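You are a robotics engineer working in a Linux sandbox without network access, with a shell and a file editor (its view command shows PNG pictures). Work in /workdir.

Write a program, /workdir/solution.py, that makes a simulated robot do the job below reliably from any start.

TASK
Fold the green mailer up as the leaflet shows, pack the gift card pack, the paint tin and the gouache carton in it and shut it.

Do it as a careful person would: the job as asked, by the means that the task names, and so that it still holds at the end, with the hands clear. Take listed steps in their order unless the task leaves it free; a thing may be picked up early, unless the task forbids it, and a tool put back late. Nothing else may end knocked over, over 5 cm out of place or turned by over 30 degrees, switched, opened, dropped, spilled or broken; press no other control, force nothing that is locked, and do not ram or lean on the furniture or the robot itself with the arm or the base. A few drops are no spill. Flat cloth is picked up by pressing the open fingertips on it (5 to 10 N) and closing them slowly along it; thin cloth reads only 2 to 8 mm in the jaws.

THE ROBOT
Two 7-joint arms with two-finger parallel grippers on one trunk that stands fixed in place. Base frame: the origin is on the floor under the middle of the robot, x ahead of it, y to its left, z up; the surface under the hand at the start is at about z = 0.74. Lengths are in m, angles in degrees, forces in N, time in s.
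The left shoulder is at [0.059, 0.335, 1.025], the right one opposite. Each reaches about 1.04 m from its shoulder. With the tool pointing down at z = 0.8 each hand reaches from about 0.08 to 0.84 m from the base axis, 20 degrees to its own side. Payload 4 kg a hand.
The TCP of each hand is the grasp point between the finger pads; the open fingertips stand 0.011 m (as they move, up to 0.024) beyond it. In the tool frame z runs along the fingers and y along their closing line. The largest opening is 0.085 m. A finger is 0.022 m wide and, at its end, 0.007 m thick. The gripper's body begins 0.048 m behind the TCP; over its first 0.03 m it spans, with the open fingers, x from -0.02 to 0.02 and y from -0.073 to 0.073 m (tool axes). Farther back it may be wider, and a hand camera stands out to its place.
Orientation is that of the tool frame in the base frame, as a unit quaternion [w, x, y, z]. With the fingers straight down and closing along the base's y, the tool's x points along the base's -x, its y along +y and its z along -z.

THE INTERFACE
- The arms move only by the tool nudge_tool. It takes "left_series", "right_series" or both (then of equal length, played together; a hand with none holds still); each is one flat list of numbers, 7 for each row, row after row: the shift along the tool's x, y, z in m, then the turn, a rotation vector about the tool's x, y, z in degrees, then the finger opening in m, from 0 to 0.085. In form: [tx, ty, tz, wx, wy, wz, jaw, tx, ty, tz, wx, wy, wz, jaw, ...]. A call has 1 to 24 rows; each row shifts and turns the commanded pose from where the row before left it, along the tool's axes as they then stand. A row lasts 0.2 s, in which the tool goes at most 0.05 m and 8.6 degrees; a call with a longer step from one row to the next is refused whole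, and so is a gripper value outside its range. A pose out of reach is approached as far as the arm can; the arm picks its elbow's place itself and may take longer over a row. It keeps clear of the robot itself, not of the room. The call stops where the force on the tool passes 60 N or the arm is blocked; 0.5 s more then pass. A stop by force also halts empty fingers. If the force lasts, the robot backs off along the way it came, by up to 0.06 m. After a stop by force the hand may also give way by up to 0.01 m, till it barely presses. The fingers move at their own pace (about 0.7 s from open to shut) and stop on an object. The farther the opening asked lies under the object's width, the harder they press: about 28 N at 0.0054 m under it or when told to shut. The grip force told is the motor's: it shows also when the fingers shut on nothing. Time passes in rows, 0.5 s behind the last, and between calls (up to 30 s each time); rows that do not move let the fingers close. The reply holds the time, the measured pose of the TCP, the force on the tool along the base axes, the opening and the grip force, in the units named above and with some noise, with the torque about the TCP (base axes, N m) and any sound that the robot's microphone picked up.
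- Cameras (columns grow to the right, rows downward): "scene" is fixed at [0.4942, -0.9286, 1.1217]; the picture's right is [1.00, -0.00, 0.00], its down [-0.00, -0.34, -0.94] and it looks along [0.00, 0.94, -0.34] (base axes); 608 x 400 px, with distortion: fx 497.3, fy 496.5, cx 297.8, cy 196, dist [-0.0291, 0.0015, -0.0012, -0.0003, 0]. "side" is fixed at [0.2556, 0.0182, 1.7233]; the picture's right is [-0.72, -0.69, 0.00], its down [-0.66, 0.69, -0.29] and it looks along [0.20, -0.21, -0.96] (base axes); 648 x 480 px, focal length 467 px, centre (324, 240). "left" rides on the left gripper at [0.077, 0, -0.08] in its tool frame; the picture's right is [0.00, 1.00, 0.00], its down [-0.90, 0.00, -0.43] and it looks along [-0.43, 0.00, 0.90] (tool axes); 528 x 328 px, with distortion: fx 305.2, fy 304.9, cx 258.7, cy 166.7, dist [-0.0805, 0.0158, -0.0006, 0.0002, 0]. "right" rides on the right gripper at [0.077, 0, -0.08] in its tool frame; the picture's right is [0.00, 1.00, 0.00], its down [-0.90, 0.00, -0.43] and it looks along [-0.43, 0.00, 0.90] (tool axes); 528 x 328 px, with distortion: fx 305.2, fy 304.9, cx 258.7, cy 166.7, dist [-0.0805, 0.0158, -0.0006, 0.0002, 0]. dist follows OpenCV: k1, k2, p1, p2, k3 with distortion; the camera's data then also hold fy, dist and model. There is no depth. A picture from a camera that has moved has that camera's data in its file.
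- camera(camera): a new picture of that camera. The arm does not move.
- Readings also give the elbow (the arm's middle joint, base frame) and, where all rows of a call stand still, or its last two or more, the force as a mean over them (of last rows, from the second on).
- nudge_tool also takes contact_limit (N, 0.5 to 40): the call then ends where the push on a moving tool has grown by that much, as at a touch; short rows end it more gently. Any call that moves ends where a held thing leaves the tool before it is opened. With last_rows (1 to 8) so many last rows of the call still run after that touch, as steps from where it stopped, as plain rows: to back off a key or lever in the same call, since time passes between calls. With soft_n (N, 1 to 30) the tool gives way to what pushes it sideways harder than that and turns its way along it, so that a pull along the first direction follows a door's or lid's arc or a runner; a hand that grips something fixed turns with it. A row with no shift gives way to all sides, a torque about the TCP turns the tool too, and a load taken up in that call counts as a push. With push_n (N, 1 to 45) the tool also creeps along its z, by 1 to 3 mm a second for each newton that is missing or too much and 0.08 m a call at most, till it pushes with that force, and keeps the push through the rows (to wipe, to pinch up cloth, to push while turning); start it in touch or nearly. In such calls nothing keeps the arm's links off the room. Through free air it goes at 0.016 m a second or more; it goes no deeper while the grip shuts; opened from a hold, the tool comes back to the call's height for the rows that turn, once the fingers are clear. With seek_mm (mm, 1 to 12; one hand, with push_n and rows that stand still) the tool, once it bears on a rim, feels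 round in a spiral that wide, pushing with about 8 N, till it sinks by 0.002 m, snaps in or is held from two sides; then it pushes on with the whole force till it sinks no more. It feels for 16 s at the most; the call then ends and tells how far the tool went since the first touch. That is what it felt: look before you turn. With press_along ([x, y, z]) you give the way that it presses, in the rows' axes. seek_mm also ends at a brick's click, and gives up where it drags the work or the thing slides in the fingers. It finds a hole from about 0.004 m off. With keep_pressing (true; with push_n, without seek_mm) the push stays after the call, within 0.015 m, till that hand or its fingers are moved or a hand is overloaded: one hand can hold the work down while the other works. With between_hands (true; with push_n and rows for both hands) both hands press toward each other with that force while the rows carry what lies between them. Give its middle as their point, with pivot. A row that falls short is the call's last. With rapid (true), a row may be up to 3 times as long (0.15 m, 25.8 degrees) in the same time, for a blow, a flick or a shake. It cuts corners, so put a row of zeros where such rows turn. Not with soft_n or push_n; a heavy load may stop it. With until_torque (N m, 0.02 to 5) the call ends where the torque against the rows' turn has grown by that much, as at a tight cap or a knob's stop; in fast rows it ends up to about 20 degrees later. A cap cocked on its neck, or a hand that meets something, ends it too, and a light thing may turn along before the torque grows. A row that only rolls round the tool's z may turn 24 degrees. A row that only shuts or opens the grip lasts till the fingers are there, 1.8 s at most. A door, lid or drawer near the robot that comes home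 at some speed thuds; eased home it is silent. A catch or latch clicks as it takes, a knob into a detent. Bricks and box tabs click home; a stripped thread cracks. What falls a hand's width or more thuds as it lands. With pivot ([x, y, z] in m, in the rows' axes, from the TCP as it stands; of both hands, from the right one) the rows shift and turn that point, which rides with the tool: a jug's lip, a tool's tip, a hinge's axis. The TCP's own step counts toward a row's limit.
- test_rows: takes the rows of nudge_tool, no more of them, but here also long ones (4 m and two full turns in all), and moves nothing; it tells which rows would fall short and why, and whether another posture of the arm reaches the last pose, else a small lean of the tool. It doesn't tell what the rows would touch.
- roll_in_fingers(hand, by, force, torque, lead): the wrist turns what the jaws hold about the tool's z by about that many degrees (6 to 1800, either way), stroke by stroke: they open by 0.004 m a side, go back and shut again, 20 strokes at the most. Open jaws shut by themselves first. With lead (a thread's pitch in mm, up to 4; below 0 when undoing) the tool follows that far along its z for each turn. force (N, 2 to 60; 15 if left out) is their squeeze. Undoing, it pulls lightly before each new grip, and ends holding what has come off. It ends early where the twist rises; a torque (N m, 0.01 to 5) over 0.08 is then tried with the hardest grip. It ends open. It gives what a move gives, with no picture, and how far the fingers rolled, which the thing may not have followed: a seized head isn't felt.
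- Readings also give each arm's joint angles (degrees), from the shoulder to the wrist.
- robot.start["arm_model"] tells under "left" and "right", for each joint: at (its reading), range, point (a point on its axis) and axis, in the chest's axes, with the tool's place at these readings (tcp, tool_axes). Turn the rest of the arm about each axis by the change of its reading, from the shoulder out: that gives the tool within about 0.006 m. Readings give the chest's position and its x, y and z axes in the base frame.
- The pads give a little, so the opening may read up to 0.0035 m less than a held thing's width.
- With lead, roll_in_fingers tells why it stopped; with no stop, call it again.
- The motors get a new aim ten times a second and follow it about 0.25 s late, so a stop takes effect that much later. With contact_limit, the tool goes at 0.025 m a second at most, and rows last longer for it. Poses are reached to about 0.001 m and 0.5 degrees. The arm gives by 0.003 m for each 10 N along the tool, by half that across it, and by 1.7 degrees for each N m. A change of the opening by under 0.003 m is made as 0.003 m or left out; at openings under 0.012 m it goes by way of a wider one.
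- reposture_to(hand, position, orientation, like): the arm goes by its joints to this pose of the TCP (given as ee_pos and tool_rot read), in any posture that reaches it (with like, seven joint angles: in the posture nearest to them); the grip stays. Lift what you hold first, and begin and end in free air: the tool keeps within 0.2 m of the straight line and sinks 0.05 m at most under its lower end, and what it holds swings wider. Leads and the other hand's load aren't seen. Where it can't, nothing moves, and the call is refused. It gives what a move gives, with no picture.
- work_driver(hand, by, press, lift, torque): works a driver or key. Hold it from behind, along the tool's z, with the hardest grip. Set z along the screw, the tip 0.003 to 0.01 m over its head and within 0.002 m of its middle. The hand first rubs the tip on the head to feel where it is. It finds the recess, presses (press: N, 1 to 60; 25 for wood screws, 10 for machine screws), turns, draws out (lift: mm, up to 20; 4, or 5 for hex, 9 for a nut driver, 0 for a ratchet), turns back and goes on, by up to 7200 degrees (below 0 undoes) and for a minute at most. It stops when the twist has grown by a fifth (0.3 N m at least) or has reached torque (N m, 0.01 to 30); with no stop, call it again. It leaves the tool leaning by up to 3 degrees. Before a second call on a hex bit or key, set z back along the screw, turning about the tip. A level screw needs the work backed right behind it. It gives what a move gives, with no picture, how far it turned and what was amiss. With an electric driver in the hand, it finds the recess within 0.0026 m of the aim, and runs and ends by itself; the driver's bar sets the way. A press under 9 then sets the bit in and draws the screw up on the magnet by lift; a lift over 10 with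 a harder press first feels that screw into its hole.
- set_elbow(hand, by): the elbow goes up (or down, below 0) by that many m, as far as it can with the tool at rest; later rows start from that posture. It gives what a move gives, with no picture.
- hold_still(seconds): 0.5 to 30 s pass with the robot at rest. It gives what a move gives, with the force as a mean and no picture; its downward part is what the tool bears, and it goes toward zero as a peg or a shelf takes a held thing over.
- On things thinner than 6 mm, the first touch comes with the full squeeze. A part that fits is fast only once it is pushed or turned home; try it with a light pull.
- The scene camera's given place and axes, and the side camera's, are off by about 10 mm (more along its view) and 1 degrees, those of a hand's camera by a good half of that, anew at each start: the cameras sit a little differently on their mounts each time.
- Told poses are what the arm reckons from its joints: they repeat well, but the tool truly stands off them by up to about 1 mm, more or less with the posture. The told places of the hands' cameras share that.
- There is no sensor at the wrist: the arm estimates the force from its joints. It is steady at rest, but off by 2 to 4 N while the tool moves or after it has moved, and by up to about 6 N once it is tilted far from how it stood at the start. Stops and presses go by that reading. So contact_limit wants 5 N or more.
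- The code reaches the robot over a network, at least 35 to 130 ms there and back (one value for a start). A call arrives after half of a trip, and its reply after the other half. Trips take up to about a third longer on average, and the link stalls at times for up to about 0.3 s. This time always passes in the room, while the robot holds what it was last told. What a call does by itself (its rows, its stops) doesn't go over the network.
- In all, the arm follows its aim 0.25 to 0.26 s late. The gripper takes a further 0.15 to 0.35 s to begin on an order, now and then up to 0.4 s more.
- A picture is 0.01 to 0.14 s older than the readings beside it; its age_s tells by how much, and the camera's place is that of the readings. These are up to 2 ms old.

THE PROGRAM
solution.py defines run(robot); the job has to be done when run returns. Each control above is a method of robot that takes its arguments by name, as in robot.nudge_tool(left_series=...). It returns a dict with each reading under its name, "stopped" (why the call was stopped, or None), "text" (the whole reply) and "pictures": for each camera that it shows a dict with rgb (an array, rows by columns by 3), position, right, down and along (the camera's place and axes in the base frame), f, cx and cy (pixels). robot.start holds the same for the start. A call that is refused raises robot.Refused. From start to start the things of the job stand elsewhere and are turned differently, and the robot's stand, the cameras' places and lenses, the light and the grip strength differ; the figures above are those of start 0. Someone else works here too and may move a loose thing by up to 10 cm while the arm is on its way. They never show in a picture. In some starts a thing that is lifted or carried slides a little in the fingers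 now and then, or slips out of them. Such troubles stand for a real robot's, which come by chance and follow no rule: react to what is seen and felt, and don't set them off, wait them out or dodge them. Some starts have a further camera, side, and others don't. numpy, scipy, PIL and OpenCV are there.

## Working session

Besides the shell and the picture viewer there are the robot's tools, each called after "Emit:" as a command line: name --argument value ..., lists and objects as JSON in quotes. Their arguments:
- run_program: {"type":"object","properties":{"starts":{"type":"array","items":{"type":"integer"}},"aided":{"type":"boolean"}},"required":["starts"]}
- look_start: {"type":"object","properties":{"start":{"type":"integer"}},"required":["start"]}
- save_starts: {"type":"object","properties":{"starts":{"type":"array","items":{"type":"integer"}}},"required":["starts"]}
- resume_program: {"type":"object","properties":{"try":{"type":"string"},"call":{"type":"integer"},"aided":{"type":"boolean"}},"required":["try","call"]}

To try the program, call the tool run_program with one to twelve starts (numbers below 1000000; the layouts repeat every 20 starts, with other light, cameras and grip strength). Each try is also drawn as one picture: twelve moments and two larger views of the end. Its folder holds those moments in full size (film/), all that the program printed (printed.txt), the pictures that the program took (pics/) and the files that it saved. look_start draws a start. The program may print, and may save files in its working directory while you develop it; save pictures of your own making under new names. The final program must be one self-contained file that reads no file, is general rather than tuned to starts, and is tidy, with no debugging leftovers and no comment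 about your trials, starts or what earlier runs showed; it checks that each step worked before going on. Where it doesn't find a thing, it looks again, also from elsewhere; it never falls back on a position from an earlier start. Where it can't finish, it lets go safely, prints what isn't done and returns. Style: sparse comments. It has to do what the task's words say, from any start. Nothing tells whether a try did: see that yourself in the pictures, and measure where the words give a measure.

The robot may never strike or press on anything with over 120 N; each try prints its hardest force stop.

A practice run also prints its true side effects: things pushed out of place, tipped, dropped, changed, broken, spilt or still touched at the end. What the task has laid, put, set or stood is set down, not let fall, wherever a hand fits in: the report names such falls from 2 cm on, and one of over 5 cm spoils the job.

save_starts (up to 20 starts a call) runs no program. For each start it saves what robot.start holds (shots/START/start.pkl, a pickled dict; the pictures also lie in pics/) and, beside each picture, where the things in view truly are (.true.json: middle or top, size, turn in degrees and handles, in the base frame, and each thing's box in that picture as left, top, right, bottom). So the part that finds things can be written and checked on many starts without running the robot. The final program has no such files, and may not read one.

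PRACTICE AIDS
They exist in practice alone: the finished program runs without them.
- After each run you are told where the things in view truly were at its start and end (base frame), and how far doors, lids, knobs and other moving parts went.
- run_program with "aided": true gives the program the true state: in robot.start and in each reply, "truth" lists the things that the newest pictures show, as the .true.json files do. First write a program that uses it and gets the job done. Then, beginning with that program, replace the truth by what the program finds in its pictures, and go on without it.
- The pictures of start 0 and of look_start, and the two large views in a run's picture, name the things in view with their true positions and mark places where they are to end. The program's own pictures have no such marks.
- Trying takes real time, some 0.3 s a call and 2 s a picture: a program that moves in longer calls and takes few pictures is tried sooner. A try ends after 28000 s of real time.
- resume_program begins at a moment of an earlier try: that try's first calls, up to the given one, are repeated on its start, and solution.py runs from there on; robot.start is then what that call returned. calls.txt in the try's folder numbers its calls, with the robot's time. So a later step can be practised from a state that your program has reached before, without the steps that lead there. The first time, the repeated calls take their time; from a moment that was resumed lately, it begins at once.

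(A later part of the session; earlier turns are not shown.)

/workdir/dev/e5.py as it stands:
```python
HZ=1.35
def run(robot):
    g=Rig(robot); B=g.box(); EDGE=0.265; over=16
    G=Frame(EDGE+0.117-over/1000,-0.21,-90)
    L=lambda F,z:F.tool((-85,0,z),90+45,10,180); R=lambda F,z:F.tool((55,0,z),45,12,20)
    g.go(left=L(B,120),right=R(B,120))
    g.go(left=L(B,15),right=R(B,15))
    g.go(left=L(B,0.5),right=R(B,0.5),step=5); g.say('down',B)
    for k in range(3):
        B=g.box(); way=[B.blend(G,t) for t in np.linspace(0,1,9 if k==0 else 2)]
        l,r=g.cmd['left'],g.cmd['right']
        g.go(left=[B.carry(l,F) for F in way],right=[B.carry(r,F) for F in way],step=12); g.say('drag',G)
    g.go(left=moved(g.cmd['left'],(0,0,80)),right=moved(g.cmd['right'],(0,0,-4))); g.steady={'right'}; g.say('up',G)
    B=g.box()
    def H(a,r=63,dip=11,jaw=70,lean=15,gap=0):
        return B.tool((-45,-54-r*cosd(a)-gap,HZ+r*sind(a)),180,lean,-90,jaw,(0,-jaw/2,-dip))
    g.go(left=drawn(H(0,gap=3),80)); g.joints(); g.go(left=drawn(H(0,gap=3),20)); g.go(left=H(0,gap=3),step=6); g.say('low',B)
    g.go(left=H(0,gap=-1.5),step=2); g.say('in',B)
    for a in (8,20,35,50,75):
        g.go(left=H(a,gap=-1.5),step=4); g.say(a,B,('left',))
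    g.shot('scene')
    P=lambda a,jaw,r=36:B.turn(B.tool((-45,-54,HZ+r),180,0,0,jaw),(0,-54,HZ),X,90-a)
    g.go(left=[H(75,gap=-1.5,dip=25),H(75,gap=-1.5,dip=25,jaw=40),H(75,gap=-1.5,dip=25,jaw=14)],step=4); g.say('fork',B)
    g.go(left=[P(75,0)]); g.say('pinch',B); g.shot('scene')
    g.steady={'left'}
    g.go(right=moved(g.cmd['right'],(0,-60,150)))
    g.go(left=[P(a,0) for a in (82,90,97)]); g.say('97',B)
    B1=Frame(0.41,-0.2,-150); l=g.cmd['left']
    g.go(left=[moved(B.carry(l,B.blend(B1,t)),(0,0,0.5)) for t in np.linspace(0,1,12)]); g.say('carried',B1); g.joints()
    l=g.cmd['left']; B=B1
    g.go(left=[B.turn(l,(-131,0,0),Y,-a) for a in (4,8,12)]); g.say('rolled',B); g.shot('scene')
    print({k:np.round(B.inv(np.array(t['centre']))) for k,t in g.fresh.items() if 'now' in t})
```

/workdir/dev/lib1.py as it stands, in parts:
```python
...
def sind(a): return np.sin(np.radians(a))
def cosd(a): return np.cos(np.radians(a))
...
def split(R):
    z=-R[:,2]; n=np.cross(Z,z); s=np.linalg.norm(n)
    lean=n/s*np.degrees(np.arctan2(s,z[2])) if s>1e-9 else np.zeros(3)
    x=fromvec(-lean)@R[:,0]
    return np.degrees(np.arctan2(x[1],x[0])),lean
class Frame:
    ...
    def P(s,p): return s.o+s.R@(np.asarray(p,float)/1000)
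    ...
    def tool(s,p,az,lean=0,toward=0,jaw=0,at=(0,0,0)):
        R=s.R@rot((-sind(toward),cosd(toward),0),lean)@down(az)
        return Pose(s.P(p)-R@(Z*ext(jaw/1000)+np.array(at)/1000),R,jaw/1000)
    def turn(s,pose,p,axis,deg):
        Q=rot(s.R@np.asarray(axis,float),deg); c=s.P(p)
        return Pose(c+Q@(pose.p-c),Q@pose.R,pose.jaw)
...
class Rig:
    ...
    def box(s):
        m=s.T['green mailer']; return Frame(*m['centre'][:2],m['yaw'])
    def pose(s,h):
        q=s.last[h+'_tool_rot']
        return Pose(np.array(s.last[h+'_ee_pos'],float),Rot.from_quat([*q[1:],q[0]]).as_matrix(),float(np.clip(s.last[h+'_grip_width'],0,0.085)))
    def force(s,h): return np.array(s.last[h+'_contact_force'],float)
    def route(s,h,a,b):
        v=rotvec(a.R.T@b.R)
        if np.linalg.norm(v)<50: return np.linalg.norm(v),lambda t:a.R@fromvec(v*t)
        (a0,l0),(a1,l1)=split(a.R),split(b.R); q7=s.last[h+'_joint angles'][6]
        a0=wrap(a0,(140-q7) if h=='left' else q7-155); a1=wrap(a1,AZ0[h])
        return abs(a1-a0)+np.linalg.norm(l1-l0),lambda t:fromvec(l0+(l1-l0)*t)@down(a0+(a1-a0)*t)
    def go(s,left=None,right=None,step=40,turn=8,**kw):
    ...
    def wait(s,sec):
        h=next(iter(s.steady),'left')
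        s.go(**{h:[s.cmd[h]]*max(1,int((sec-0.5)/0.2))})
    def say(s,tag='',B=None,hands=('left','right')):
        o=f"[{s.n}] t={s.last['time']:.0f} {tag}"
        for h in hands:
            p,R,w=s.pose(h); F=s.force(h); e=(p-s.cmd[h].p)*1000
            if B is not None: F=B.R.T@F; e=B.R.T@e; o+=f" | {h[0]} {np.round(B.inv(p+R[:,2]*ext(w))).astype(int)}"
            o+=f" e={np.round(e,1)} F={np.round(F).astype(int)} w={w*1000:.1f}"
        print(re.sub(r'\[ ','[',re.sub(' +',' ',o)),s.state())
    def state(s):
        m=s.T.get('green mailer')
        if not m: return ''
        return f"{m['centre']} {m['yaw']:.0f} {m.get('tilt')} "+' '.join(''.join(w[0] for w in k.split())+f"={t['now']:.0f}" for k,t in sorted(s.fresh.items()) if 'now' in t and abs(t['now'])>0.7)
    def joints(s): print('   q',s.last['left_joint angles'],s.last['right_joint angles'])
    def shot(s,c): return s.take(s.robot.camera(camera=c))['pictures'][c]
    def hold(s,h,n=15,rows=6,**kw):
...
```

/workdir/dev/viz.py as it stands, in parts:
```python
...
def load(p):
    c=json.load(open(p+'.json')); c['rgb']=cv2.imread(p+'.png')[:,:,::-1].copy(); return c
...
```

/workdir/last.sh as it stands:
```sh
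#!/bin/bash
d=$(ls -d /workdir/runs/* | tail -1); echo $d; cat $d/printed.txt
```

```bash
cd /workdir; cat > dev/dry.py <<'EOF'
"""dry run: python3 dev/dry.py [state.json]; checks reach / wrist / clearance of every row of solution.py"""
import sys,json,pickle,re,numpy as np,inspect
from scipy.spatial.transform import Rotation as Rot
S={'left':np.array([0.06,0.335,1.025]),'right':np.array([0.06,-0.335,1.025])}
def ext(w): return -0.033+np.sqrt(0.0575**2-(w/2-0.0057)**2)
def arm(h,p,R):
    w=p-R[:,2]*0.31; d=w-S[h]; L=np.linalg.norm(d); e=d/L
    a,b=0.4208,0.3143; Lc=min(L,a+b-1e-4); t=(a*a-b*b+Lc*Lc)/(2*Lc)
    up=np.array([0,0,1.])-e*e[2]; up/=np.linalg.norm(up)
    el=S[h]+e*t+up*np.sqrt(max(a*a-t*t,0)); f=(w-el)/np.linalg.norm(w-el)
    q6=np.degrees(np.arccos(f@R[:,2])); n=np.cross(f,R[:,2]); n/=np.linalg.norm(n)
    q7=np.degrees(np.arctan2(n@R[:,0],-n@R[:,1]))
    return L,q6,(q7 if h=='left' else -q7),el,w
def balls(h,p,R,j):
    t=p+R[:,2]*ext(j); w=j*500; o=[]
    for s in (1,-1):
        o+=[(0,s*(w+4),8,8),(0,s*(w+5),25,10),(0,s*(w*0.9+16),48,13),(0,s*(w*0.55+32),70,15),(0,s*(w*0.3+44),88,17)]
    o+=[(0,0,85,22),(0,0,125,38),(0,0,165,42),(0,0,210,45),(0,0,270,46),(0,0,330,50),(78,0,118,24),(-38,0,122,18),(60,25,183,22),(60,-25,183,22)]
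    o=np.array(o)/1000; c=t+o[:,:1]*R[:,0]+o[:,1:2]*R[:,1]-o[:,2:3]*R[:,2]; r=o[:,3]
    _,_,_,el,wr=arm(h,p,R)
    c=np.vstack([c]+[wr+(el-wr)*k for k in (.2,.4,.6,.8,1)]); r=np.r_[r,[.045]*5]
    return c,r
class Refused(Exception): pass
class Fake:
    Refused=Refused
    def __init__(s,start):
        s.start=start; s.r=dict(start); s.P={}; s.n=0; s.q7={}
        for h in S:
            q=start[h+'_tool_rot']; s.P[h]=[np.array(start[h+'_ee_pos'],float),Rot.from_quat([*q[1:],q[0]]).as_matrix(),start[h+'_grip_width']]
            s.q7[h]=start[h+'_joint angles'][6]
    def out(s):
        r=dict(s.r); r['text']='time: 0'; r['stopped']=None
        for h,(p,R,j) in s.P.items():
            q=Rot.from_matrix(R).as_quat(); r[h+'_ee_pos']=p.copy(); r[h+'_tool_rot']=[q[3],*q[:3]]; r[h+'_grip_width']=j
            r[h+'_joint angles']=[0]*6+[s.q7[h]]
        return r
    def nudge_tool(s,left_series=None,right_series=None,**kw):
        s.n+=1; rows={h:np.reshape(x,(-1,7)) for h,x in (('left',left_series),('right',right_series)) if x is not None}
        bad={}
        def flag(k,v,low=False): bad[k]=round(float((min if low else max)(bad.get(k,v),v)),3)
        for i in range(len(next(iter(rows.values())))):
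            s.r['time']+=0.2
            for h,x in rows.items():
                p,R,j=s.P[h]; x=x[i]
                assert np.linalg.norm(x[:3])<=0.05 and (np.linalg.norm(x[3:6])<=8.6 or (np.linalg.norm(x[3:5])<1e-6 and abs(x[5])<=24)) and 0<=x[6]<=0.085,x
                s.P[h]=[p+R@x[:3],R@Rot.from_rotvec(np.radians(x[3:6])).as_matrix(),x[6]]
                L,q6,q7,el,w=arm(h,*s.P[h][:2])
                s.q7[h]+=(q7-s.q7[h]+180)%360-180
                if L>0.712: flag(h+' far',L)
                if L<0.26: flag(h+' near',L,True)
                if q6>108: flag(h+' q6',q6)
                if q6<12: flag(h+' q6 low',q6,True)
                if abs(s.q7[h])>165: flag(h+' q7',abs(s.q7[h]))
                if np.hypot(el[0]+.06,el[1])<0.13 or np.hypot(w[0]+.06,w[1])<0.14: flag(h+' pole',np.hypot(el[0]+.06,el[1]),True)
                c,r=balls(h,*s.P[h]); z=(c[:,2]-r)[[2,3,4]+list(range(7,len(r)))].min()
                if z<0.745: flag(h+' low',z-0.74,True)
                if (c[:,0]+r-0.35*np.clip(c[:,2]-0.76,0,1)).max()>0.66: flag(h+' leaflet',(c[:,0]+r-0.35*np.clip(c[:,2]-0.76,0,1)).max())
            (a,ra),(b,rb)=[balls(h,*s.P[h]) for h in S]
            D=np.linalg.norm(a[:,None]-b[None],axis=2)-ra[:,None]-rb[None]
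            if D.min()<0.012: flag('hands %d-%d'%np.unravel_index(D.argmin(),D.shape),D.min(),True)
        s.r['time']+=0.5
        if bad:
            fr=[f for f in inspect.stack() if f.filename=='<string>' and f.function not in('go','wait','hold')]
            print('DRY',s.n,fr[0].function,fr[0].lineno,SRC[fr[0].lineno-1].strip()[:60],bad,file=sys.stderr)
        return s.out()
    def camera(s,camera):
        r=s.out(); r['pictures']={camera:s.start['pictures'].get(camera)}; return r
    def hold_still(s,seconds): return s.out()
if __name__=='__main__':
    src=open('solution.py').read(); SRC=src.split('\n'); ns={}; exec(src,ns)
    st=pickle.load(open(sys.argv[1],'rb'))
    if 'truth' not in st:
        t=json.load(open(sys.argv[1].replace('start.pkl','pics/000_side.true.json'))); st['truth']=t if isinstance(t,list) else t['things']
    f=Fake(st)
    import io,contextlib
    with contextlib.redirect_stdout(io.StringIO()): ns['run'](f)
    print('dry ok',f.n,'calls',round(f.r['time']-st['time']),'s')
EOF
cat >> dev/lib1.py <<'EOF'
    def dump(s,name='end.pkl'):
        import pickle
        if type(s.robot).__name__!='Fake': pickle.dump({**{k:v for k,v in s.last.items() if k!='pictures'},'truth':list(s.T.values()),'pictures':{}},open(name,'wb'))
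EOF
cat dev/lib1.py dev/e5.py > solution.py; python3 dev/dry.py shots/4/start.pkl
python3 - <<'EOF'
import sys; sys.path.insert(0,'/workdir/dev')
from dry import *
for i in (4,11,0):
    s=pickle.load(open(f'/workdir/shots/{i}/start.pkl','rb')); f=Fake(s)
    for h in S: print(h,np.round(arm(h,*f.P[h][:2])[:3],2),s[h+'_joint angles'][5:])
EOF
```

```text
dry ok 23 calls 42 s
left [   0.54   76.14 -168.59] [79.1, 151.0]
right [   0.59   78.35 -158.32] [80.3, 144.4]
left [   0.57   74.19 -178.06] [80.7, -156.2]
right [   0.55   79.87 -152.09] [81.1, 140.6]
left [   0.55   74.41 -164.63] [76.2, 151.0]
right [   0.54   76.63 -169.46] [86.3, 137.7]DRY 1 run 119 g.go(left=L(B,120),right=R(B,120)) {'left q7': 380.709, 'right q7': 362.681}
DRY 2 run 119 g.go(left=L(B,120),right=R(B,120)) {'left q7': 433.971, 'right q7': 406.658}
DRY 3 run 120 g.go(left=L(B,15),right=R(B,15)) {'left q7': 432.92, 'right q7': 404.164}
DRY 4 run 121 g.go(left=L(B,0.5),right=R(B,0.5),step=5); g.say('down',B) {'left q7': 430.385, 'right q7': 396.746}
DRY 5 run 125 g.go(left=[B.carry(l,F) for F in way],right=[B.carry(r,F) fo {'left q7': 448.29, 'right q7': 395.493}
DRY 6 run 125 g.go(left=[B.carry(l,F) for F in way],right=[B.carry(r,F) fo {'left q7': 473.167, 'right q7': 377.341}
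DRY 7 run 125 g.go(left=[B.carry(l,F) for F in way],right=[B.carry(r,F) fo {'left q7': 499.774, 'right q7': 355.284, 'right near': 0.223, 'right q6 low': 11.398}
DRY 8 run 126 g.go(left=moved(g.cmd['left'],(0,0,80)),right=moved(g.cmd['r {'left q7': 499.578, 'right near': 0.223, 'right q6 low': 10.448, 'right q7': 331.208}
DRY 9 run 130 g.go(left=drawn(H(0,gap=3),80)); g.joints(); g.go(left=drawn {'left q7': 521.17, 'right near': 0.223, 'right q6 low': 10.448, 'right q7': 329.261}
DRY 10 run 130 g.go(left=drawn(H(0,gap=3),80)); g.joints(); g.go(left=drawn {'left q7': 523.779, 'right near': 0.223, 'right q6 low': 10.448, 'right q7': 329.261}
DRY 11 run 130 g.go(left=drawn(H(0,gap=3),80)); g.joints(); g.go(left=drawn {'left q7': 524.797, 'right near': 0.223, 'right q6 low': 10.448, 'right q7': 329.261}
DRY 12 run 131 g.go(left=H(0,gap=-1.5),step=2); g.say('in',B) {'left q7': 524.551, 'right near': 0.223, 'right q6 low': 10.448, 'right q7': 329.261}
DRY 13 run 133 g.go(left=H(a,gap=-1.5),step=4); g.say(a,B,('left',)) {'left q7': 523.749, 'right near': 0.223, 'right q6 low': 10.448, 'right q7': 329.261}
DRY 14 run 133 g.go(left=H(a,gap=-1.5),step=4); g.say(a,B,('left',)) {'left q7': 522.719, 'right near': 0.223, 'right q6 low': 10.448, 'right q7': 329.261}
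DRY 15 run 133 g.go(left=H(a,gap=-1.5),step=4); g.say(a,B,('left',)) {'left q7': 521.026, 'right near': 0.223, 'right q6 low': 10.448, 'right q7': 329.261}
DRY 16 run 133 g.go(left=H(a,gap=-1.5),step=4); g.say(a,B,('left',)) {'left q7': 518.675, 'right near': 0.223, 'right q6 low': 10.448, 'right q7': 329.261}
DRY 17 run 133 g.go(left=H(a,gap=-1.5),step=4); g.say(a,B,('left',)) {'left q7': 516.108, 'right near': 0.223, 'right q6 low': 10.448, 'right q7': 329.261}
DRY 18 run 136 g.go(left=[H(75,gap=-1.5,dip=25),H(75,gap=-1.5,dip=25,jaw=40 {'left q7': 516.922, 'right near': 0.223, 'right q6 low': 10.448, 'right q7': 329.261}
DRY 19 run 137 g.go(left=[P(75,0)]); g.say('pinch',B); g.shot('scene') {'left q7': 518.29, 'right near': 0.223, 'right q6 low': 10.448, 'right q7': 329.261}
DRY 20 run 139 g.go(right=moved(g.cmd['right'],(0,-60,150))) {'left q7': 518.29, 'right near': 0.234, 'right q7': 352.742}
DRY 21 run 140 g.go(left=[P(a,0) for a in (82,90,97)]); g.say('97',B) {'left q7': 505.106}
DRY 22 run 142 g.go(left=[moved(B.carry(l,B.blend(B1,t)),(0,0,0.5)) for t i {'left q7': 489.747}
DRY 23 run 144 g.go(left=[B.turn(l,(-131,0,0),Y,-a) for a in (4,8,12)]); g. {'left q7': 439.065}
```

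```bash
cd /workdir; sed -i "s/return L,q6,(q7 if h=='left' else -q7),el,w/return L,q6,(-q7 if h=='left' else q7),el,w/" dev/dry.py
python3 - <<'EOF'
s=open('dev/e5.py').read()
s=s.replace("B1=Frame(0.41,-0.2,-150)","B1=Frame(0.43,-0.2,-180)")
s=s[:s.index("    l=g.cmd['left']; B=B1")]+'''    l=g.cmd['left']; B=B1
    A=lambda a:B.turn(l,(0,-54,HZ),X,97-a)
    RO=lambda a:B.turn(l,(-131,0,0),Y,-a)
    K=lambda r,a,lean=50,u=35:B.tool((u,54+r*cosd(a),HZ+r*sind(a)),180,lean,90,0)
    g.go(right=B.tool((35,310,120),180,50,90)); g.joints()
    g.go(left=[RO(a) for a in (4,8,12)]); g.say('rolled',B)
    g.go(right=[B.tool((35,300,13),180,50,90),K(216,3)],step=15); g.say('under',B); g.shot('scene')
    g.go(right=[K(212,8),K(210,14)],step=8); g.say('14',B,('right',))
    g.go(left=[RO(a) for a in (8,4,0)],right=[K(208,18),K(206,22),K(204,26)]); g.say('26',B)
    for r,a in ((195,40),(185,50),(150,58),(110,62),(75,68),(52,72)):
        g.go(right=K(r,a,u=35 if r>140 else 20),step=12); g.say((r,a),B,())
    g.shot('scene')
    for a,lean,fa in ((85,45,97),(100,40,97),(115,35,88),(130,30,75),(140,30,72),(150,30,72),(157,30,72)):
        g.go(right=K(50,a,lean,0),left=A(fa),step=6,turn=4); g.say(a,B,('right',))
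    g.wait(6); g.shot('scene'); g.say('dwelt',B)
    g.go(right=[K(52,a,lean,0) for a,lean in ((140,30),(120,35),(100,40),(80,45),(60,55))],step=10); g.say('rest',B); g.shot('scene'); g.dump()
'''
s=s.replace("    for k in range(3):","    for k in range(1 if type(robot).__name__=='Fake' else 3):").replace("g.say('up',G)\n    B=g.box()","g.say('up',G)\n    B=G if type(robot).__name__=='Fake' else g.box()")
s=s.replace("; g.say(a,B,('left',))\n    g.shot('scene')","").replace("; g.say('drag',G)","").replace("; g.say('low',B)","").replace("; g.say('in',B)","").replace("; g.say('fork',B)","").replace("g.say('pinch',B); g.shot('scene')","g.say('pinch',B)")
open('dev/e5.py','w').write(s)
EOF
cat dev/lib1.py dev/e5.py > solution.py; python3 dev/dry.py shots/4/start.pkl
```

```text
dry ok 41 calls 72 sDRY 7 run 130 g.go(left=drawn(H(0,gap=3),80)); g.joints(); g.go(left=drawn {'left q7': 180.479}
DRY 8 run 130 g.go(left=drawn(H(0,gap=3),80)); g.joints(); g.go(left=drawn {'left q7': 182.673}
DRY 9 run 130 g.go(left=drawn(H(0,gap=3),80)); g.joints(); g.go(left=drawn {'left q7': 183.524}
DRY 10 run 131 g.go(left=H(0,gap=-1.5),step=2) {'left q7': 183.336}
DRY 11 run 133 g.go(left=H(a,gap=-1.5),step=4) {'left q7': 182.704}
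DRY 12 run 133 g.go(left=H(a,gap=-1.5),step=4) {'left q7': 181.858}
DRY 13 run 133 g.go(left=H(a,gap=-1.5),step=4) {'left q7': 180.441}
DRY 14 run 133 g.go(left=H(a,gap=-1.5),step=4) {'left q7': 178.413}
DRY 15 run 133 g.go(left=H(a,gap=-1.5),step=4) {'left q7': 176.118}
DRY 16 run 135 g.go(left=[H(75,gap=-1.5,dip=25),H(75,gap=-1.5,dip=25,jaw=40 {'left q7': 176.85}
DRY 17 run 136 g.go(left=[P(75,0)]); g.say('pinch',B) {'left q7': 178.062}
DRY 18 run 138 g.go(right=moved(g.cmd['right'],(0,-60,150))) {'left q7': 178.062}
DRY 19 run 139 g.go(left=[P(a,0) for a in (82,90,97)]); g.say('97',B) {'left q7': 165.205}
DRY 22 run 147 g.go(left=[RO(a) for a in (4,8,12)]); g.say('rolled',B) {'left far': 0.728}
DRY 23 run 148 g.go(right=[B.tool((35,300,13),180,50,90),K(216,3)],step=15) {'left far': 0.728}
DRY 24 run 149 g.go(right=[K(212,8),K(210,14)],step=8); g.say('14',B,('righ {'left far': 0.728}
```

```bash
cd /workdir; python3 - <<'EOF'
s=open('dev/e5.py').read()
s=s.replace("HZ+r*sind(a)),180,lean,-90,jaw,(0,-jaw/2,-dip))","HZ+r*sind(a)),0,lean,-90,jaw,(0,jaw/2,-dip))")
s=s.replace("B.tool((-45,-54,HZ+r),180,0,0,jaw)","B.tool((-45,-54,HZ+r),0,0,0,jaw)")
s=s.replace("B1=Frame(0.43,-0.2,-180)","B1=Frame(0.43,-0.17,-180)")
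s=s.replace("RO=lambda a:B.turn(l,(-131,0,0),Y,-a)","RO=lambda a:B.turn(l,(131,0,0),Y,a)")
s=s.replace("lean=50,u=35","lean=50,u=-35").replace("B.tool((35,3","B.tool((-35,3").replace("u=35 if r>140 else 20","u=-35 if r>140 else -20")
s=s.replace("L=lambda F,z:F.tool((-85,0,z),90+45,10,180); R=lambda F,z:F.tool((55,0,z),45,12,20)","L=lambda F,z:F.tool((-85,0,z),90,10,180); R=lambda F,z:F.tool((55,10,z),45,15,60)")
open('dev/e5.py','w').write(s)
EOF
cat dev/lib1.py dev/e5.py > solution.py; python3 dev/dry.py shots/4/start.pkl
```

```text
dry ok 41 calls 74 s
```

Emit:
run_program --starts '[4]' --aided true

```text
start 4: the program ran to its end; ended at 79 s after 47 calls; force stops 0; side effects: mailer front is still touched; mailer lid is still touched; mailer flap is still touched; picture: runs/021_start4/film.png
truly, at the start (base frame, m): green mailer middle [0.453, -0.18, 0.741], turned -98.0 degrees; gift card pack middle [0.484, 0.228, 0.752], turned -92.0 degrees; green mailer inside top [0.457, -0.181, 0.743], turned -98.0 degrees; paint tin middle [0.394, 0.227, 0.752], turned -87.0 degrees; gouache carton middle [0.567, 0.228, 0.753], turned -88.0 degrees; green mailer back wall middle [0.538, -0.192, 0.741], turned to -0.0 degrees (shut 90.0, open 0.0); green mailer left back ear middle [0.551, -0.084, 0.741], turned to 0.0 degrees (shut 90.0, open 0.0); goods tray middle [0.479, 0.228, 0.745], turned -90.0 degrees; green mailer left outer wall middle [0.469, -0.061, 0.741], turned to -0.0 degrees (shut 90.0, open 0.0); green mailer lid middle [0.621, -0.203, 0.741], turned to -0.0 degrees (shut 90.0, open 0.0); green mailer left lid wing middle [0.635, -0.104, 0.741], turned to 0.0 degrees (shut 90.0, open 0.0); green mailer left wall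 top middle [0.474, -0.027, 0.741], turned to 0.0 degrees (shut 90.0, open 0.0); green mailer right back ear middle [0.522, -0.299, 0.741], turned to 0.0 degrees (shut 90.0, open 0.0); green mailer front wall middle [0.369, -0.169, 0.741], turned to 0.0 degrees (shut 90.0, open 0.0); green mailer left inner wall middle [0.479, 0.007, 0.741], turned to 0.0 degrees (shut 90.0, open 0.0); green mailer left front ear middle [0.385, -0.061, 0.741], turned to -0.0 degrees (shut 90.0, open 0.0)
truly, at the end (base frame, m): green mailer middle [0.432, -0.17, 0.742], turned 180.0 degrees; gift card pack middle [0.484, 0.228, 0.752], turned -92.0 degrees; green mailer inside top [0.432, -0.174, 0.743], turned 180.0 degrees; paint tin middle [0.394, 0.227, 0.752], turned -87.0 degrees; gouache carton middle [0.567, 0.228, 0.753], turned -88.0 degrees; green mailer back wall middle [0.432, -0.249, 0.761], turned to 38.3 degrees (shut 90.0, open 0.0); green mailer front wall middle [0.433, -0.106, 0.771], turned to 71.5 degrees (shut 90.0, open 0.0); green mailer lid middle [0.432, -0.221, 0.783], turned to 139.0 degrees (shut 90.0, open 0.0); green mailer tuck flap middle [0.433, -0.141, 0.785], turned to 4.2 degrees (shut 90.0, open 0.0); green mailer left front ear middle [0.542, -0.107, 0.77], turned to -0.2 degrees (shut 90.0, open 0.0); green mailer right lid wing middle [0.332, -0.22, 0.786], turned to -7.1 degrees (shut 90.0, open 0.0); green mailer left lid wing middle [0.532, -0.222, 0.786], turned to -7.1 degrees (shut 90.0, open 0.0); green mailer right back ear middle [0.323, -0.247, 0.761], turned to 1.2 degrees (shut 90.0, open 0.0); green mailer left back ear middle [0.54, -0.249, 0.76], turned to 0.3 degrees (shut 90.0, open 0.0); green mailer left outer wall middle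 [0.552, -0.171, 0.742], turned to 0.2 degrees (shut 90.0, open 0.0); green mailer left wall top middle [0.587, -0.171, 0.742], turned to 0.0 degrees (shut 90.0, open 0.0)
truly, parts that move: green mailer back wall turns from 90 (shut) to 0 (open) degrees: -0 at the start, -0.2 to 68.2 on the way, 38.3 at the end; green mailer left back ear turns from 90 (shut) to 0 (open) degrees: 0 at the start, 0 to 0.3 on the way, 0.3 at the end; green mailer left outer wall turns from 90 (shut) to 0 (open) degrees: -0 at the start, -0 to 1.8 on the way, 0.2 at the end; green mailer lid turns from 90 (shut) to 0 (open) degrees: -0 at the start, -0 to 142.8 on the way, 139 at the end; green mailer left lid wing turns from 90 (shut) to 0 (open) degrees: 0 at the start, -13.3 to 0.3 on the way, -7.1 at the end; green mailer left wall top turns from 90 (shut) to 0 (open) degrees: 0 at the start, 0 to 0 on the way, 0 at the end; green mailer right back ear turns from 90 (shut) to 0 (open) degrees: 0 at the start, 0 to 1.3 on the way, 1.2 at the end; green mailer front wall turns from 90 (shut) to 0 (open) degrees: 0 at the start, 0 to 111.8 on the way, 71.5 at the end
63.7, -37.6, 56.5, 38.7, 76.2, 110.7] [-45.3, 52.7, 0.2, 78.3, -32.8, 89.4, 57.8]
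[24] t=48 rolled | l [-33 -50 73] e=[0.5 -0.4 -0.3] F=[0 0 0] w=2.8 | r [-33 310 119] e=[1.5 0.4 -0.7] F=[1 -1 -2] w=0.0 [0.428, -0.17, 0.769] -180 11 fw=96 row=3
[25] t=51 under | l [-32 -50 73] e=[0.7 -0.2 -0.6] F=[0 0 0] w=2.8 | r [-33 270 12] e=[1.7 -0.1 -0.4] F=[-1 0 -1] w=0.0 [0.428, -0.17, 0.769] -180 11 fw=96
[27] t=53 14 | r [-34 258 52] e=[1.2 -0.1 0.1] F=[2 1 -2] w=0.0 [0.429, -0.17, 0.769] -180 11 bw=7 fw=97 l=6 tf=2
[28] t=54 26 | l [-45 -50 38] e=[-0.2 -0.2 0.9] F=[-1 1 2] w=2.8 | r [-34 237 91] e=[1.1 -0. 0.7] F=[0 -1 -1] w=0.0 [0.433, -0.168, 0.753] 180 12 bw=8 fw=109 low=1 l=7 tf=2
[29] t=56 (195, 40) [0.433, -0.166, 0.755] 180 15 bw=13 fw=112 low=2 l=13 tf=4
[30] t=57 (185, 50) [0.433, -0.166, 0.754] 180 13 bw=15 fw=111 low=2 l=28 rlw=1 tf=5
[31] t=58 (150, 58) [0.432, -0.167, 0.748] 180 7 bw=14 fw=105 low=2 l=57 rlw=1 tf=1
[32] t=59 (110, 62) [0.431, -0.168, 0.742] 179 0 bw=10 fw=98 low=1 l=88 rlw=1 tf=1
[33] t=61 (75, 68) [0.432, -0.169, 0.742] 180 0 bw=5 fw=97 low=1 l=114 rbe=1 rlw=1 tf=1
[34] t=62 (52, 72) [0.432, -0.168, 0.742] 180 0 fw=97 l=131 rbe=1 rlw=1 tf=-10
[36] t=63 85 | r [-4 64 53] e=[-3.2 5.2 1.6] F=[-5 8 6] w=0.0 [0.429, -0.164, 0.741] 178 0 fw=98 l=134 rbe=1 rlw=1 tf=-20
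[37] t=64 100 | r [-3 53 53] e=[-2.8 7.3 2.1] F=[-2 11 6] w=0.0 [0.43, -0.162, 0.741] 178 0 bw=5 fw=99 l=137 rbe=1 tf=-42
[38] t=66 115 | r [-3 39 50] e=[-2.9 6.2 3.9] F=[-3 10 8] w=0.0 [0.43, -0.162, 0.741] 178 0 bw=16 fw=90 llw=-3 l=140 rbe=1 rlw=-3 tf=-46
[39] t=67 130 | r [-3 23 44] e=[-2.8 0.9 4.4] F=[-3 4 10] w=0.0 [0.43, -0.164, 0.741] 178 0 bw=38 fw=76 llw=-7 l=141 rbe=1 rlw=-7 tf=-23
[40] t=68 140 | r [-3 17 40] e=[-2.9 1.6 6.7] F=[-4 4 16] w=0.0 [0.43, -0.164, 0.741] 178 0 bw=47 fw=73 llw=-9 l=142 rbe=1 rlw=-9 tf=-38
[41] t=69 150 | r [-3 10 35] e=[-3.1 -0.4 8.9] F=[-3 2 20] w=0.0 [0.43, -0.164, 0.741] 178 0 bw=58 fw=73 llw=-11 l=142 rbe=1 rlw=-11 tf=-61
[42] t=70 157 | r [-2 7 29] e=[-2.3 -0.8 7.9] F=[-4 -3 18] w=0.0 [0.429, -0.168, 0.741] 179 0 bw=68 fw=72 llw=-13 l=143 rbe=1 rlw=-13 tf=-60
[45] t=76 dwelt | l [-43 -66 36] e=[2.4 -0.5 0.4] F=[1 -2 2] w=3.2 | r [-2 7 29] e=[-2.2 -0.8 7.8] F=[-4 -3 18] w=0.0 [0.429, -0.168, 0.741] 179 0 bw=68 fw=72 llw=-13 l=143 rbe=1 rlw=-13 tf=-61
[46] t=79 rest | l [-45 -65 36] e=[-0.1 -0.1 0.2] F=[0 1 2] w=2.8 | r [1 80 48] e=[1.2 0.1 1.6] F=[-1 0 1] w=0.0 [0.432, -0.17, 0.742] 180 0 bw=38 fw=72 llw=-7 l=139 rbe=1 rlw=-7 tf=4
```

```bash
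cd /workdir; ./last.sh | cut -c1-220 | head -16
```

```text
/workdir/runs/021_start4
[4] t=10 down | l [-85 -1 2] e=[-0.2 -0.7 2. ] F=[0 1 4] w=0.0 | r [55 10 5] e=[0.2 -0.1 4.6] F=[1 -1 11] w=0.0 [0.453, -0.18, 0.741] -98 0 
[8] t=17 up | l [-85 -20 81] e=[-1.3 -1.5 0.3] F=[0 0 0] w=0.0 | r [57 -2 5] e=[0.7 3.6 8.2] F=[2 4 19] w=0.0 [0.366, -0.21, 0.741] -90 0 
   q [71.1, 41.5, -9.0, 91.0, 28.1, 48.3, -6.3] [10.8, 37.7, 10.5, 120.2, -23.1, 37.5, -25.9]
[19] t=36 pinch | l [-45 -62 37] e=[-0.1 1.3 0.9] F=[2 2 1] w=3.2 | r [56 -2 5] e=[-0.1 3.8 8.1] F=[0 4 19] w=0.0 [0.368, -0.209, 0.741] -92 0 fw=73
[21] t=39 97 | l [-46 -50 38] e=[-0.6 -0.8 1.5] F=[0 0 5] w=2.8 | r [116 -7 147] e=[0.1 -0.8 0.2] F=[0 2 0] w=0.0 [0.366, -0.207, 0.742] -90 0 fw=96
[22] t=44 carried | l [-45 -51 38] e=[0.4 -0.9 0.6] F=[1 0 3] w=2.8 | r [71 156 147] e=[0.9 0.1 0.2] F=[-1 0 1] w=0.0 [0.432, -0.169, 0.742] -180 0 fw=97
   q [35.6, 63.7, -37.7, 56.4, 38.7, 76.2, 110.8] [7.5, 20.3, 17.4, 112.6, -12.1, 63.1, -27.8]
   q [35.6, 63.7, -37.6, 56.5, 38.7, 76.2, 110.7] [-45.3, 52.7, 0.2, 78.3, -32.8, 89.4, 57.8]
[24] t=48 rolled | l [-33 -50 73] e=[0.5 -0.4 -0.3] F=[0 0 0] w=2.8 | r [-33 310 119] e=[1.5 0.4 -0.7] F=[1 -1 -2] w=0.0 [0.428, -0.17, 0.769] -180 11 fw=96 row=3
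[25] t=51 under | l [-32 -50 73] e=[0.7 -0.2 -0.6] F=[0 0 0] w=2.8 | r [-33 270 12] e=[1.7 -0.1 -0.4] F=[-1 0 -1] w=0.0 [0.428, -0.17, 0.769] -180 11 fw=96
[27] t=53 14 | r [-34 258 52] e=[1.2 -0.1 0.1] F=[2 1 -2] w=0.0 [0.429, -0.17, 0.769] -180 11 bw=7 fw=97 l=6 tf=2
[28] t=54 26 | l [-45 -50 38] e=[-0.2 -0.2 0.9] F=[-1 1 2] w=2.8 | r [-34 237 91] e=[1.1 -0. 0.7] F=[0 -1 -1] w=0.0 [0.433, -0.168, 0.753] 180 12 bw=8 fw=109 low=1 l=7 tf=2
[29] t=56 (195, 40) [0.433, -0.166, 0.755] 180 15 bw=13 fw=112 low=2 l=13 tf=4
[30] t=57 (185, 50) [0.433, -0.166, 0.754] 180 13 bw=15 fw=111 low=2 l=28 rlw=1 tf=5
[31] t=58 (150, 58) [0.432, -0.167, 0.748] 180 7 bw=14 fw=105 low=2 l=57 rlw=1 tf=1
```

```bash
cd /workdir && ls && ls dev runs && cat dev/lib1.py
```

```text
dev
last.sh
pics
runs
shots
solution.py
start0
v
dev:
dry.py
e1.py
e2.py
e3.py
e4.py
e5.py
e6.py
e7.py
lib0.py
lib1.py
pole.py
viz.py

runs:
002_start4
003_start4
004_start4
005_start4
006_start4
007_start4
008_start4
009_start4
010_start4
011_start4
012_start4
013_start4
014_start4
015_start4
016_start4
017_start4
018_start4
019_start4
020_start4
021_start4
import numpy as np, time, re
from collections import namedtuple
from scipy.spatial.transform import Rotation as Rot
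np.set_printoptions(suppress=True,linewidth=200)
X,Y,Z=np.eye(3)
TABLE=0.740
Pose=namedtuple('Pose','p R jaw')
def sind(a): return np.sin(np.radians(a))
def cosd(a): return np.cos(np.radians(a))
def unit(v):
    v=np.asarray(v,float); return v/np.linalg.norm(v)
def rot(axis,deg): return Rot.from_rotvec(unit(axis)*np.radians(deg)).as_matrix()
def rotvec(R): return np.degrees(Rot.from_matrix(R).as_rotvec())
def fromvec(v): return Rot.from_rotvec(np.radians(v)).as_matrix()
def wrap(a,lo=-180): return (a-lo)%360+lo
def ext(w): return -0.033+np.sqrt(0.0575**2-(w/2-0.0057)**2)
def down(az): return np.array([[cosd(az),sind(az),0],[sind(az),-cosd(az),0],[0,0,-1.]])
def split(R):
    z=-R[:,2]; n=np.cross(Z,z); s=np.linalg.norm(n)
    lean=n/s*np.degrees(np.arctan2(s,z[2])) if s>1e-9 else np.zeros(3)
    x=fromvec(-lean)@R[:,0]
    return np.degrees(np.arctan2(x[1],x[0])),lean
class Frame:
    def __init__(s,x,y,yaw): s.o=np.array([x,y,TABLE]); s.yaw=yaw; s.R=rot(Z,yaw)
    def P(s,p): return s.o+s.R@(np.asarray(p,float)/1000)
    def inv(s,p): return s.R.T@(p-s.o)*1000
    def tool(s,p,az,lean=0,toward=0,jaw=0,at=(0,0,0)):
        R=s.R@rot((-sind(toward),cosd(toward),0),lean)@down(az)
        return Pose(s.P(p)-R@(Z*ext(jaw/1000)+np.array(at)/1000),R,jaw/1000)
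    def turn(s,pose,p,axis,deg):
        Q=rot(s.R@np.asarray(axis,float),deg); c=s.P(p)
        return Pose(c+Q@(pose.p-c),Q@pose.R,pose.jaw)
    def carry(s,pose,other):
        Q=other.R@s.R.T
        return Pose(other.o+Q@(pose.p-s.o),Q@pose.R,pose.jaw)
    def blend(s,other,t):
        o=s.o+(other.o-s.o)*t
        return Frame(o[0],o[1],s.yaw+wrap(other.yaw-s.yaw)*t)
def moved(pose,d): return pose._replace(p=pose.p+np.asarray(d,float)/1000)
def drawn(pose,mm): return pose._replace(p=pose.p-pose.R[:,2]*mm/1000)
def jawed(pose,mm): return pose._replace(jaw=mm/1000)
WORLD=Frame(0,0,0)
AZ0={'left':140,'right':-170}
class Rig:
    def __init__(s,robot):
        s.robot=robot; s.last=robot.start; s.cmd={}; s.n=0; s.T={}; s.fresh={}; s.steady=set()
        for h in AZ0: s.cmd[h]=s.pose(h)
        s.take(robot.start); s.n=0
    def take(s,r):
        s.n+=1
        if 'left_ee_pos' in r: s.last=r
        if r.get('truth'):
            s.fresh={t['name'].replace('green mailer ',''):t for t in r['truth']}; s.T.update(s.fresh)
        return r
    def box(s):
        m=s.T['green mailer']; return Frame(*m['centre'][:2],m['yaw'])
    def pose(s,h):
        q=s.last[h+'_tool_rot']
        return Pose(np.array(s.last[h+'_ee_pos'],float),Rot.from_quat([*q[1:],q[0]]).as_matrix(),float(np.clip(s.last[h+'_grip_width'],0,0.085)))
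    def force(s,h): return np.array(s.last[h+'_contact_force'],float)
    def route(s,h,a,b):
        v=rotvec(a.R.T@b.R)
        if np.linalg.norm(v)<50: return np.linalg.norm(v),lambda t:a.R@fromvec(v*t)
        (a0,l0),(a1,l1)=split(a.R),split(b.R); q7=s.last[h+'_joint angles'][6]
        a0=wrap(a0,(140-q7) if h=='left' else q7-155); a1=wrap(a1,AZ0[h])
        return abs(a1-a0)+np.linalg.norm(l1-l0),lambda t:fromvec(l0+(l1-l0)*t)@down(a0+(a1-a0)*t)
    def go(s,left=None,right=None,step=40,turn=8,**kw):
        way={h:(w if isinstance(w,list) else [w]) for h,w in (('left',left),('right',right)) if w is not None}
        moving=list(way)
        for h in s.steady-set(way): way[h]=[s.cmd[h]]
        cur={h:s.cmd[h] for h in way}; rows={h:[] for h in way}; ends=[]
        for i in range(max(map(len,way.values()))):
            tg={h:w[min(i,len(w)-1)] for h,w in way.items()}; st=dict(cur)
            rt={h:s.route(h,st[h],tg[h]) for h in way}
            n=max(int(np.ceil(max(np.linalg.norm(tg[h].p-st[h].p)*1000/step,rt[h][0]/turn,1))) for h in way)
            for k in range(1,n+1):
                for h in way:
                    q=Pose(st[h].p+(tg[h].p-st[h].p)*k/n,rt[h][1](k/n),tg[h].jaw)
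                    rows[h].append([*(cur[h].R.T@(q.p-cur[h].p)),*rotvec(cur[h].R.T@q.R),q.jaw]); cur[h]=q
                ends.append(dict(cur))
        for a in range(0,len(ends),24):
            b=min(a+24,len(ends))
            s.take(s.robot.nudge_tool(**{h+'_series':[float(x) for r in rows[h][a:b] for x in r] for h in way},**kw))
            notes=[l for l in s.last['text'].split('\n') if not re.match(r'(left_|right_|time|chest|stops so far|stopped in|(left|right) joints allow)',l)]
            if notes: print('   NOTE',s.n,notes)
            if s.last['stopped'] or 'out of reach' in s.last['text']:
                if s.last['stopped'] and 'as was asked' not in s.last['stopped']: print('   STOP',s.n,s.last['stopped'])
                for h in way: s.cmd[h]=s.pose(h)._replace(jaw=ends[b-1][h].jaw)
                return False
            s.cmd.update(ends[b-1])
        return True
    def wait(s,sec):
        h=next(iter(s.steady),'left')
        s.go(**{h:[s.cmd[h]]*max(1,int((sec-0.5)/0.2))})
    def say(s,tag='',B=None,hands=('left','right')):
        o=f"[{s.n}] t={s.last['time']:.0f} {tag}"
        for h in hands:
            p,R,w=s.pose(h); F=s.force(h); e=(p-s.cmd[h].p)*1000
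            if B is not None: F=B.R.T@F; e=B.R.T@e; o+=f" | {h[0]} {np.round(B.inv(p+R[:,2]*ext(w))).astype(int)}"
            o+=f" e={np.round(e,1)} F={np.round(F).astype(int)} w={w*1000:.1f}"
        print(re.sub(r'\[ ','[',re.sub(' +',' ',o)),s.state())
    def state(s):
        m=s.T.get('green mailer')
        if not m: return ''
        return f"{m['centre']} {m['yaw']:.0f} {m.get('tilt')} "+' '.join(''.join(w[0] for w in k.split())+f"={t['now']:.0f}" for k,t in sorted(s.fresh.items()) if 'now' in t and abs(t['now'])>0.7)
    def joints(s): print('   q',s.last['left_joint angles'],s.last['right_joint angles'])
    def shot(s,c): return s.take(s.robot.camera(camera=c))['pictures'][c]
    def hold(s,h,n=15,rows=6,**kw):
        s.take(s.robot.nudge_tool(**{h+'_series':[0,0,0,0,0,0,s.cmd[h].jaw]*rows},push_n=n,keep_pressing=True,**kw))
        s.cmd[h]=s.pose(h)._replace(jaw=s.cmd[h].jaw)
    def dump(s,name='end.pkl'):
        import pickle
        if type(s.robot).__name__!='Fake': pickle.dump({**{k:v for k,v in s.last.items() if k!='pictures'},'truth':list(s.T.values()),'pictures':{}},open(name,'wb'))
```

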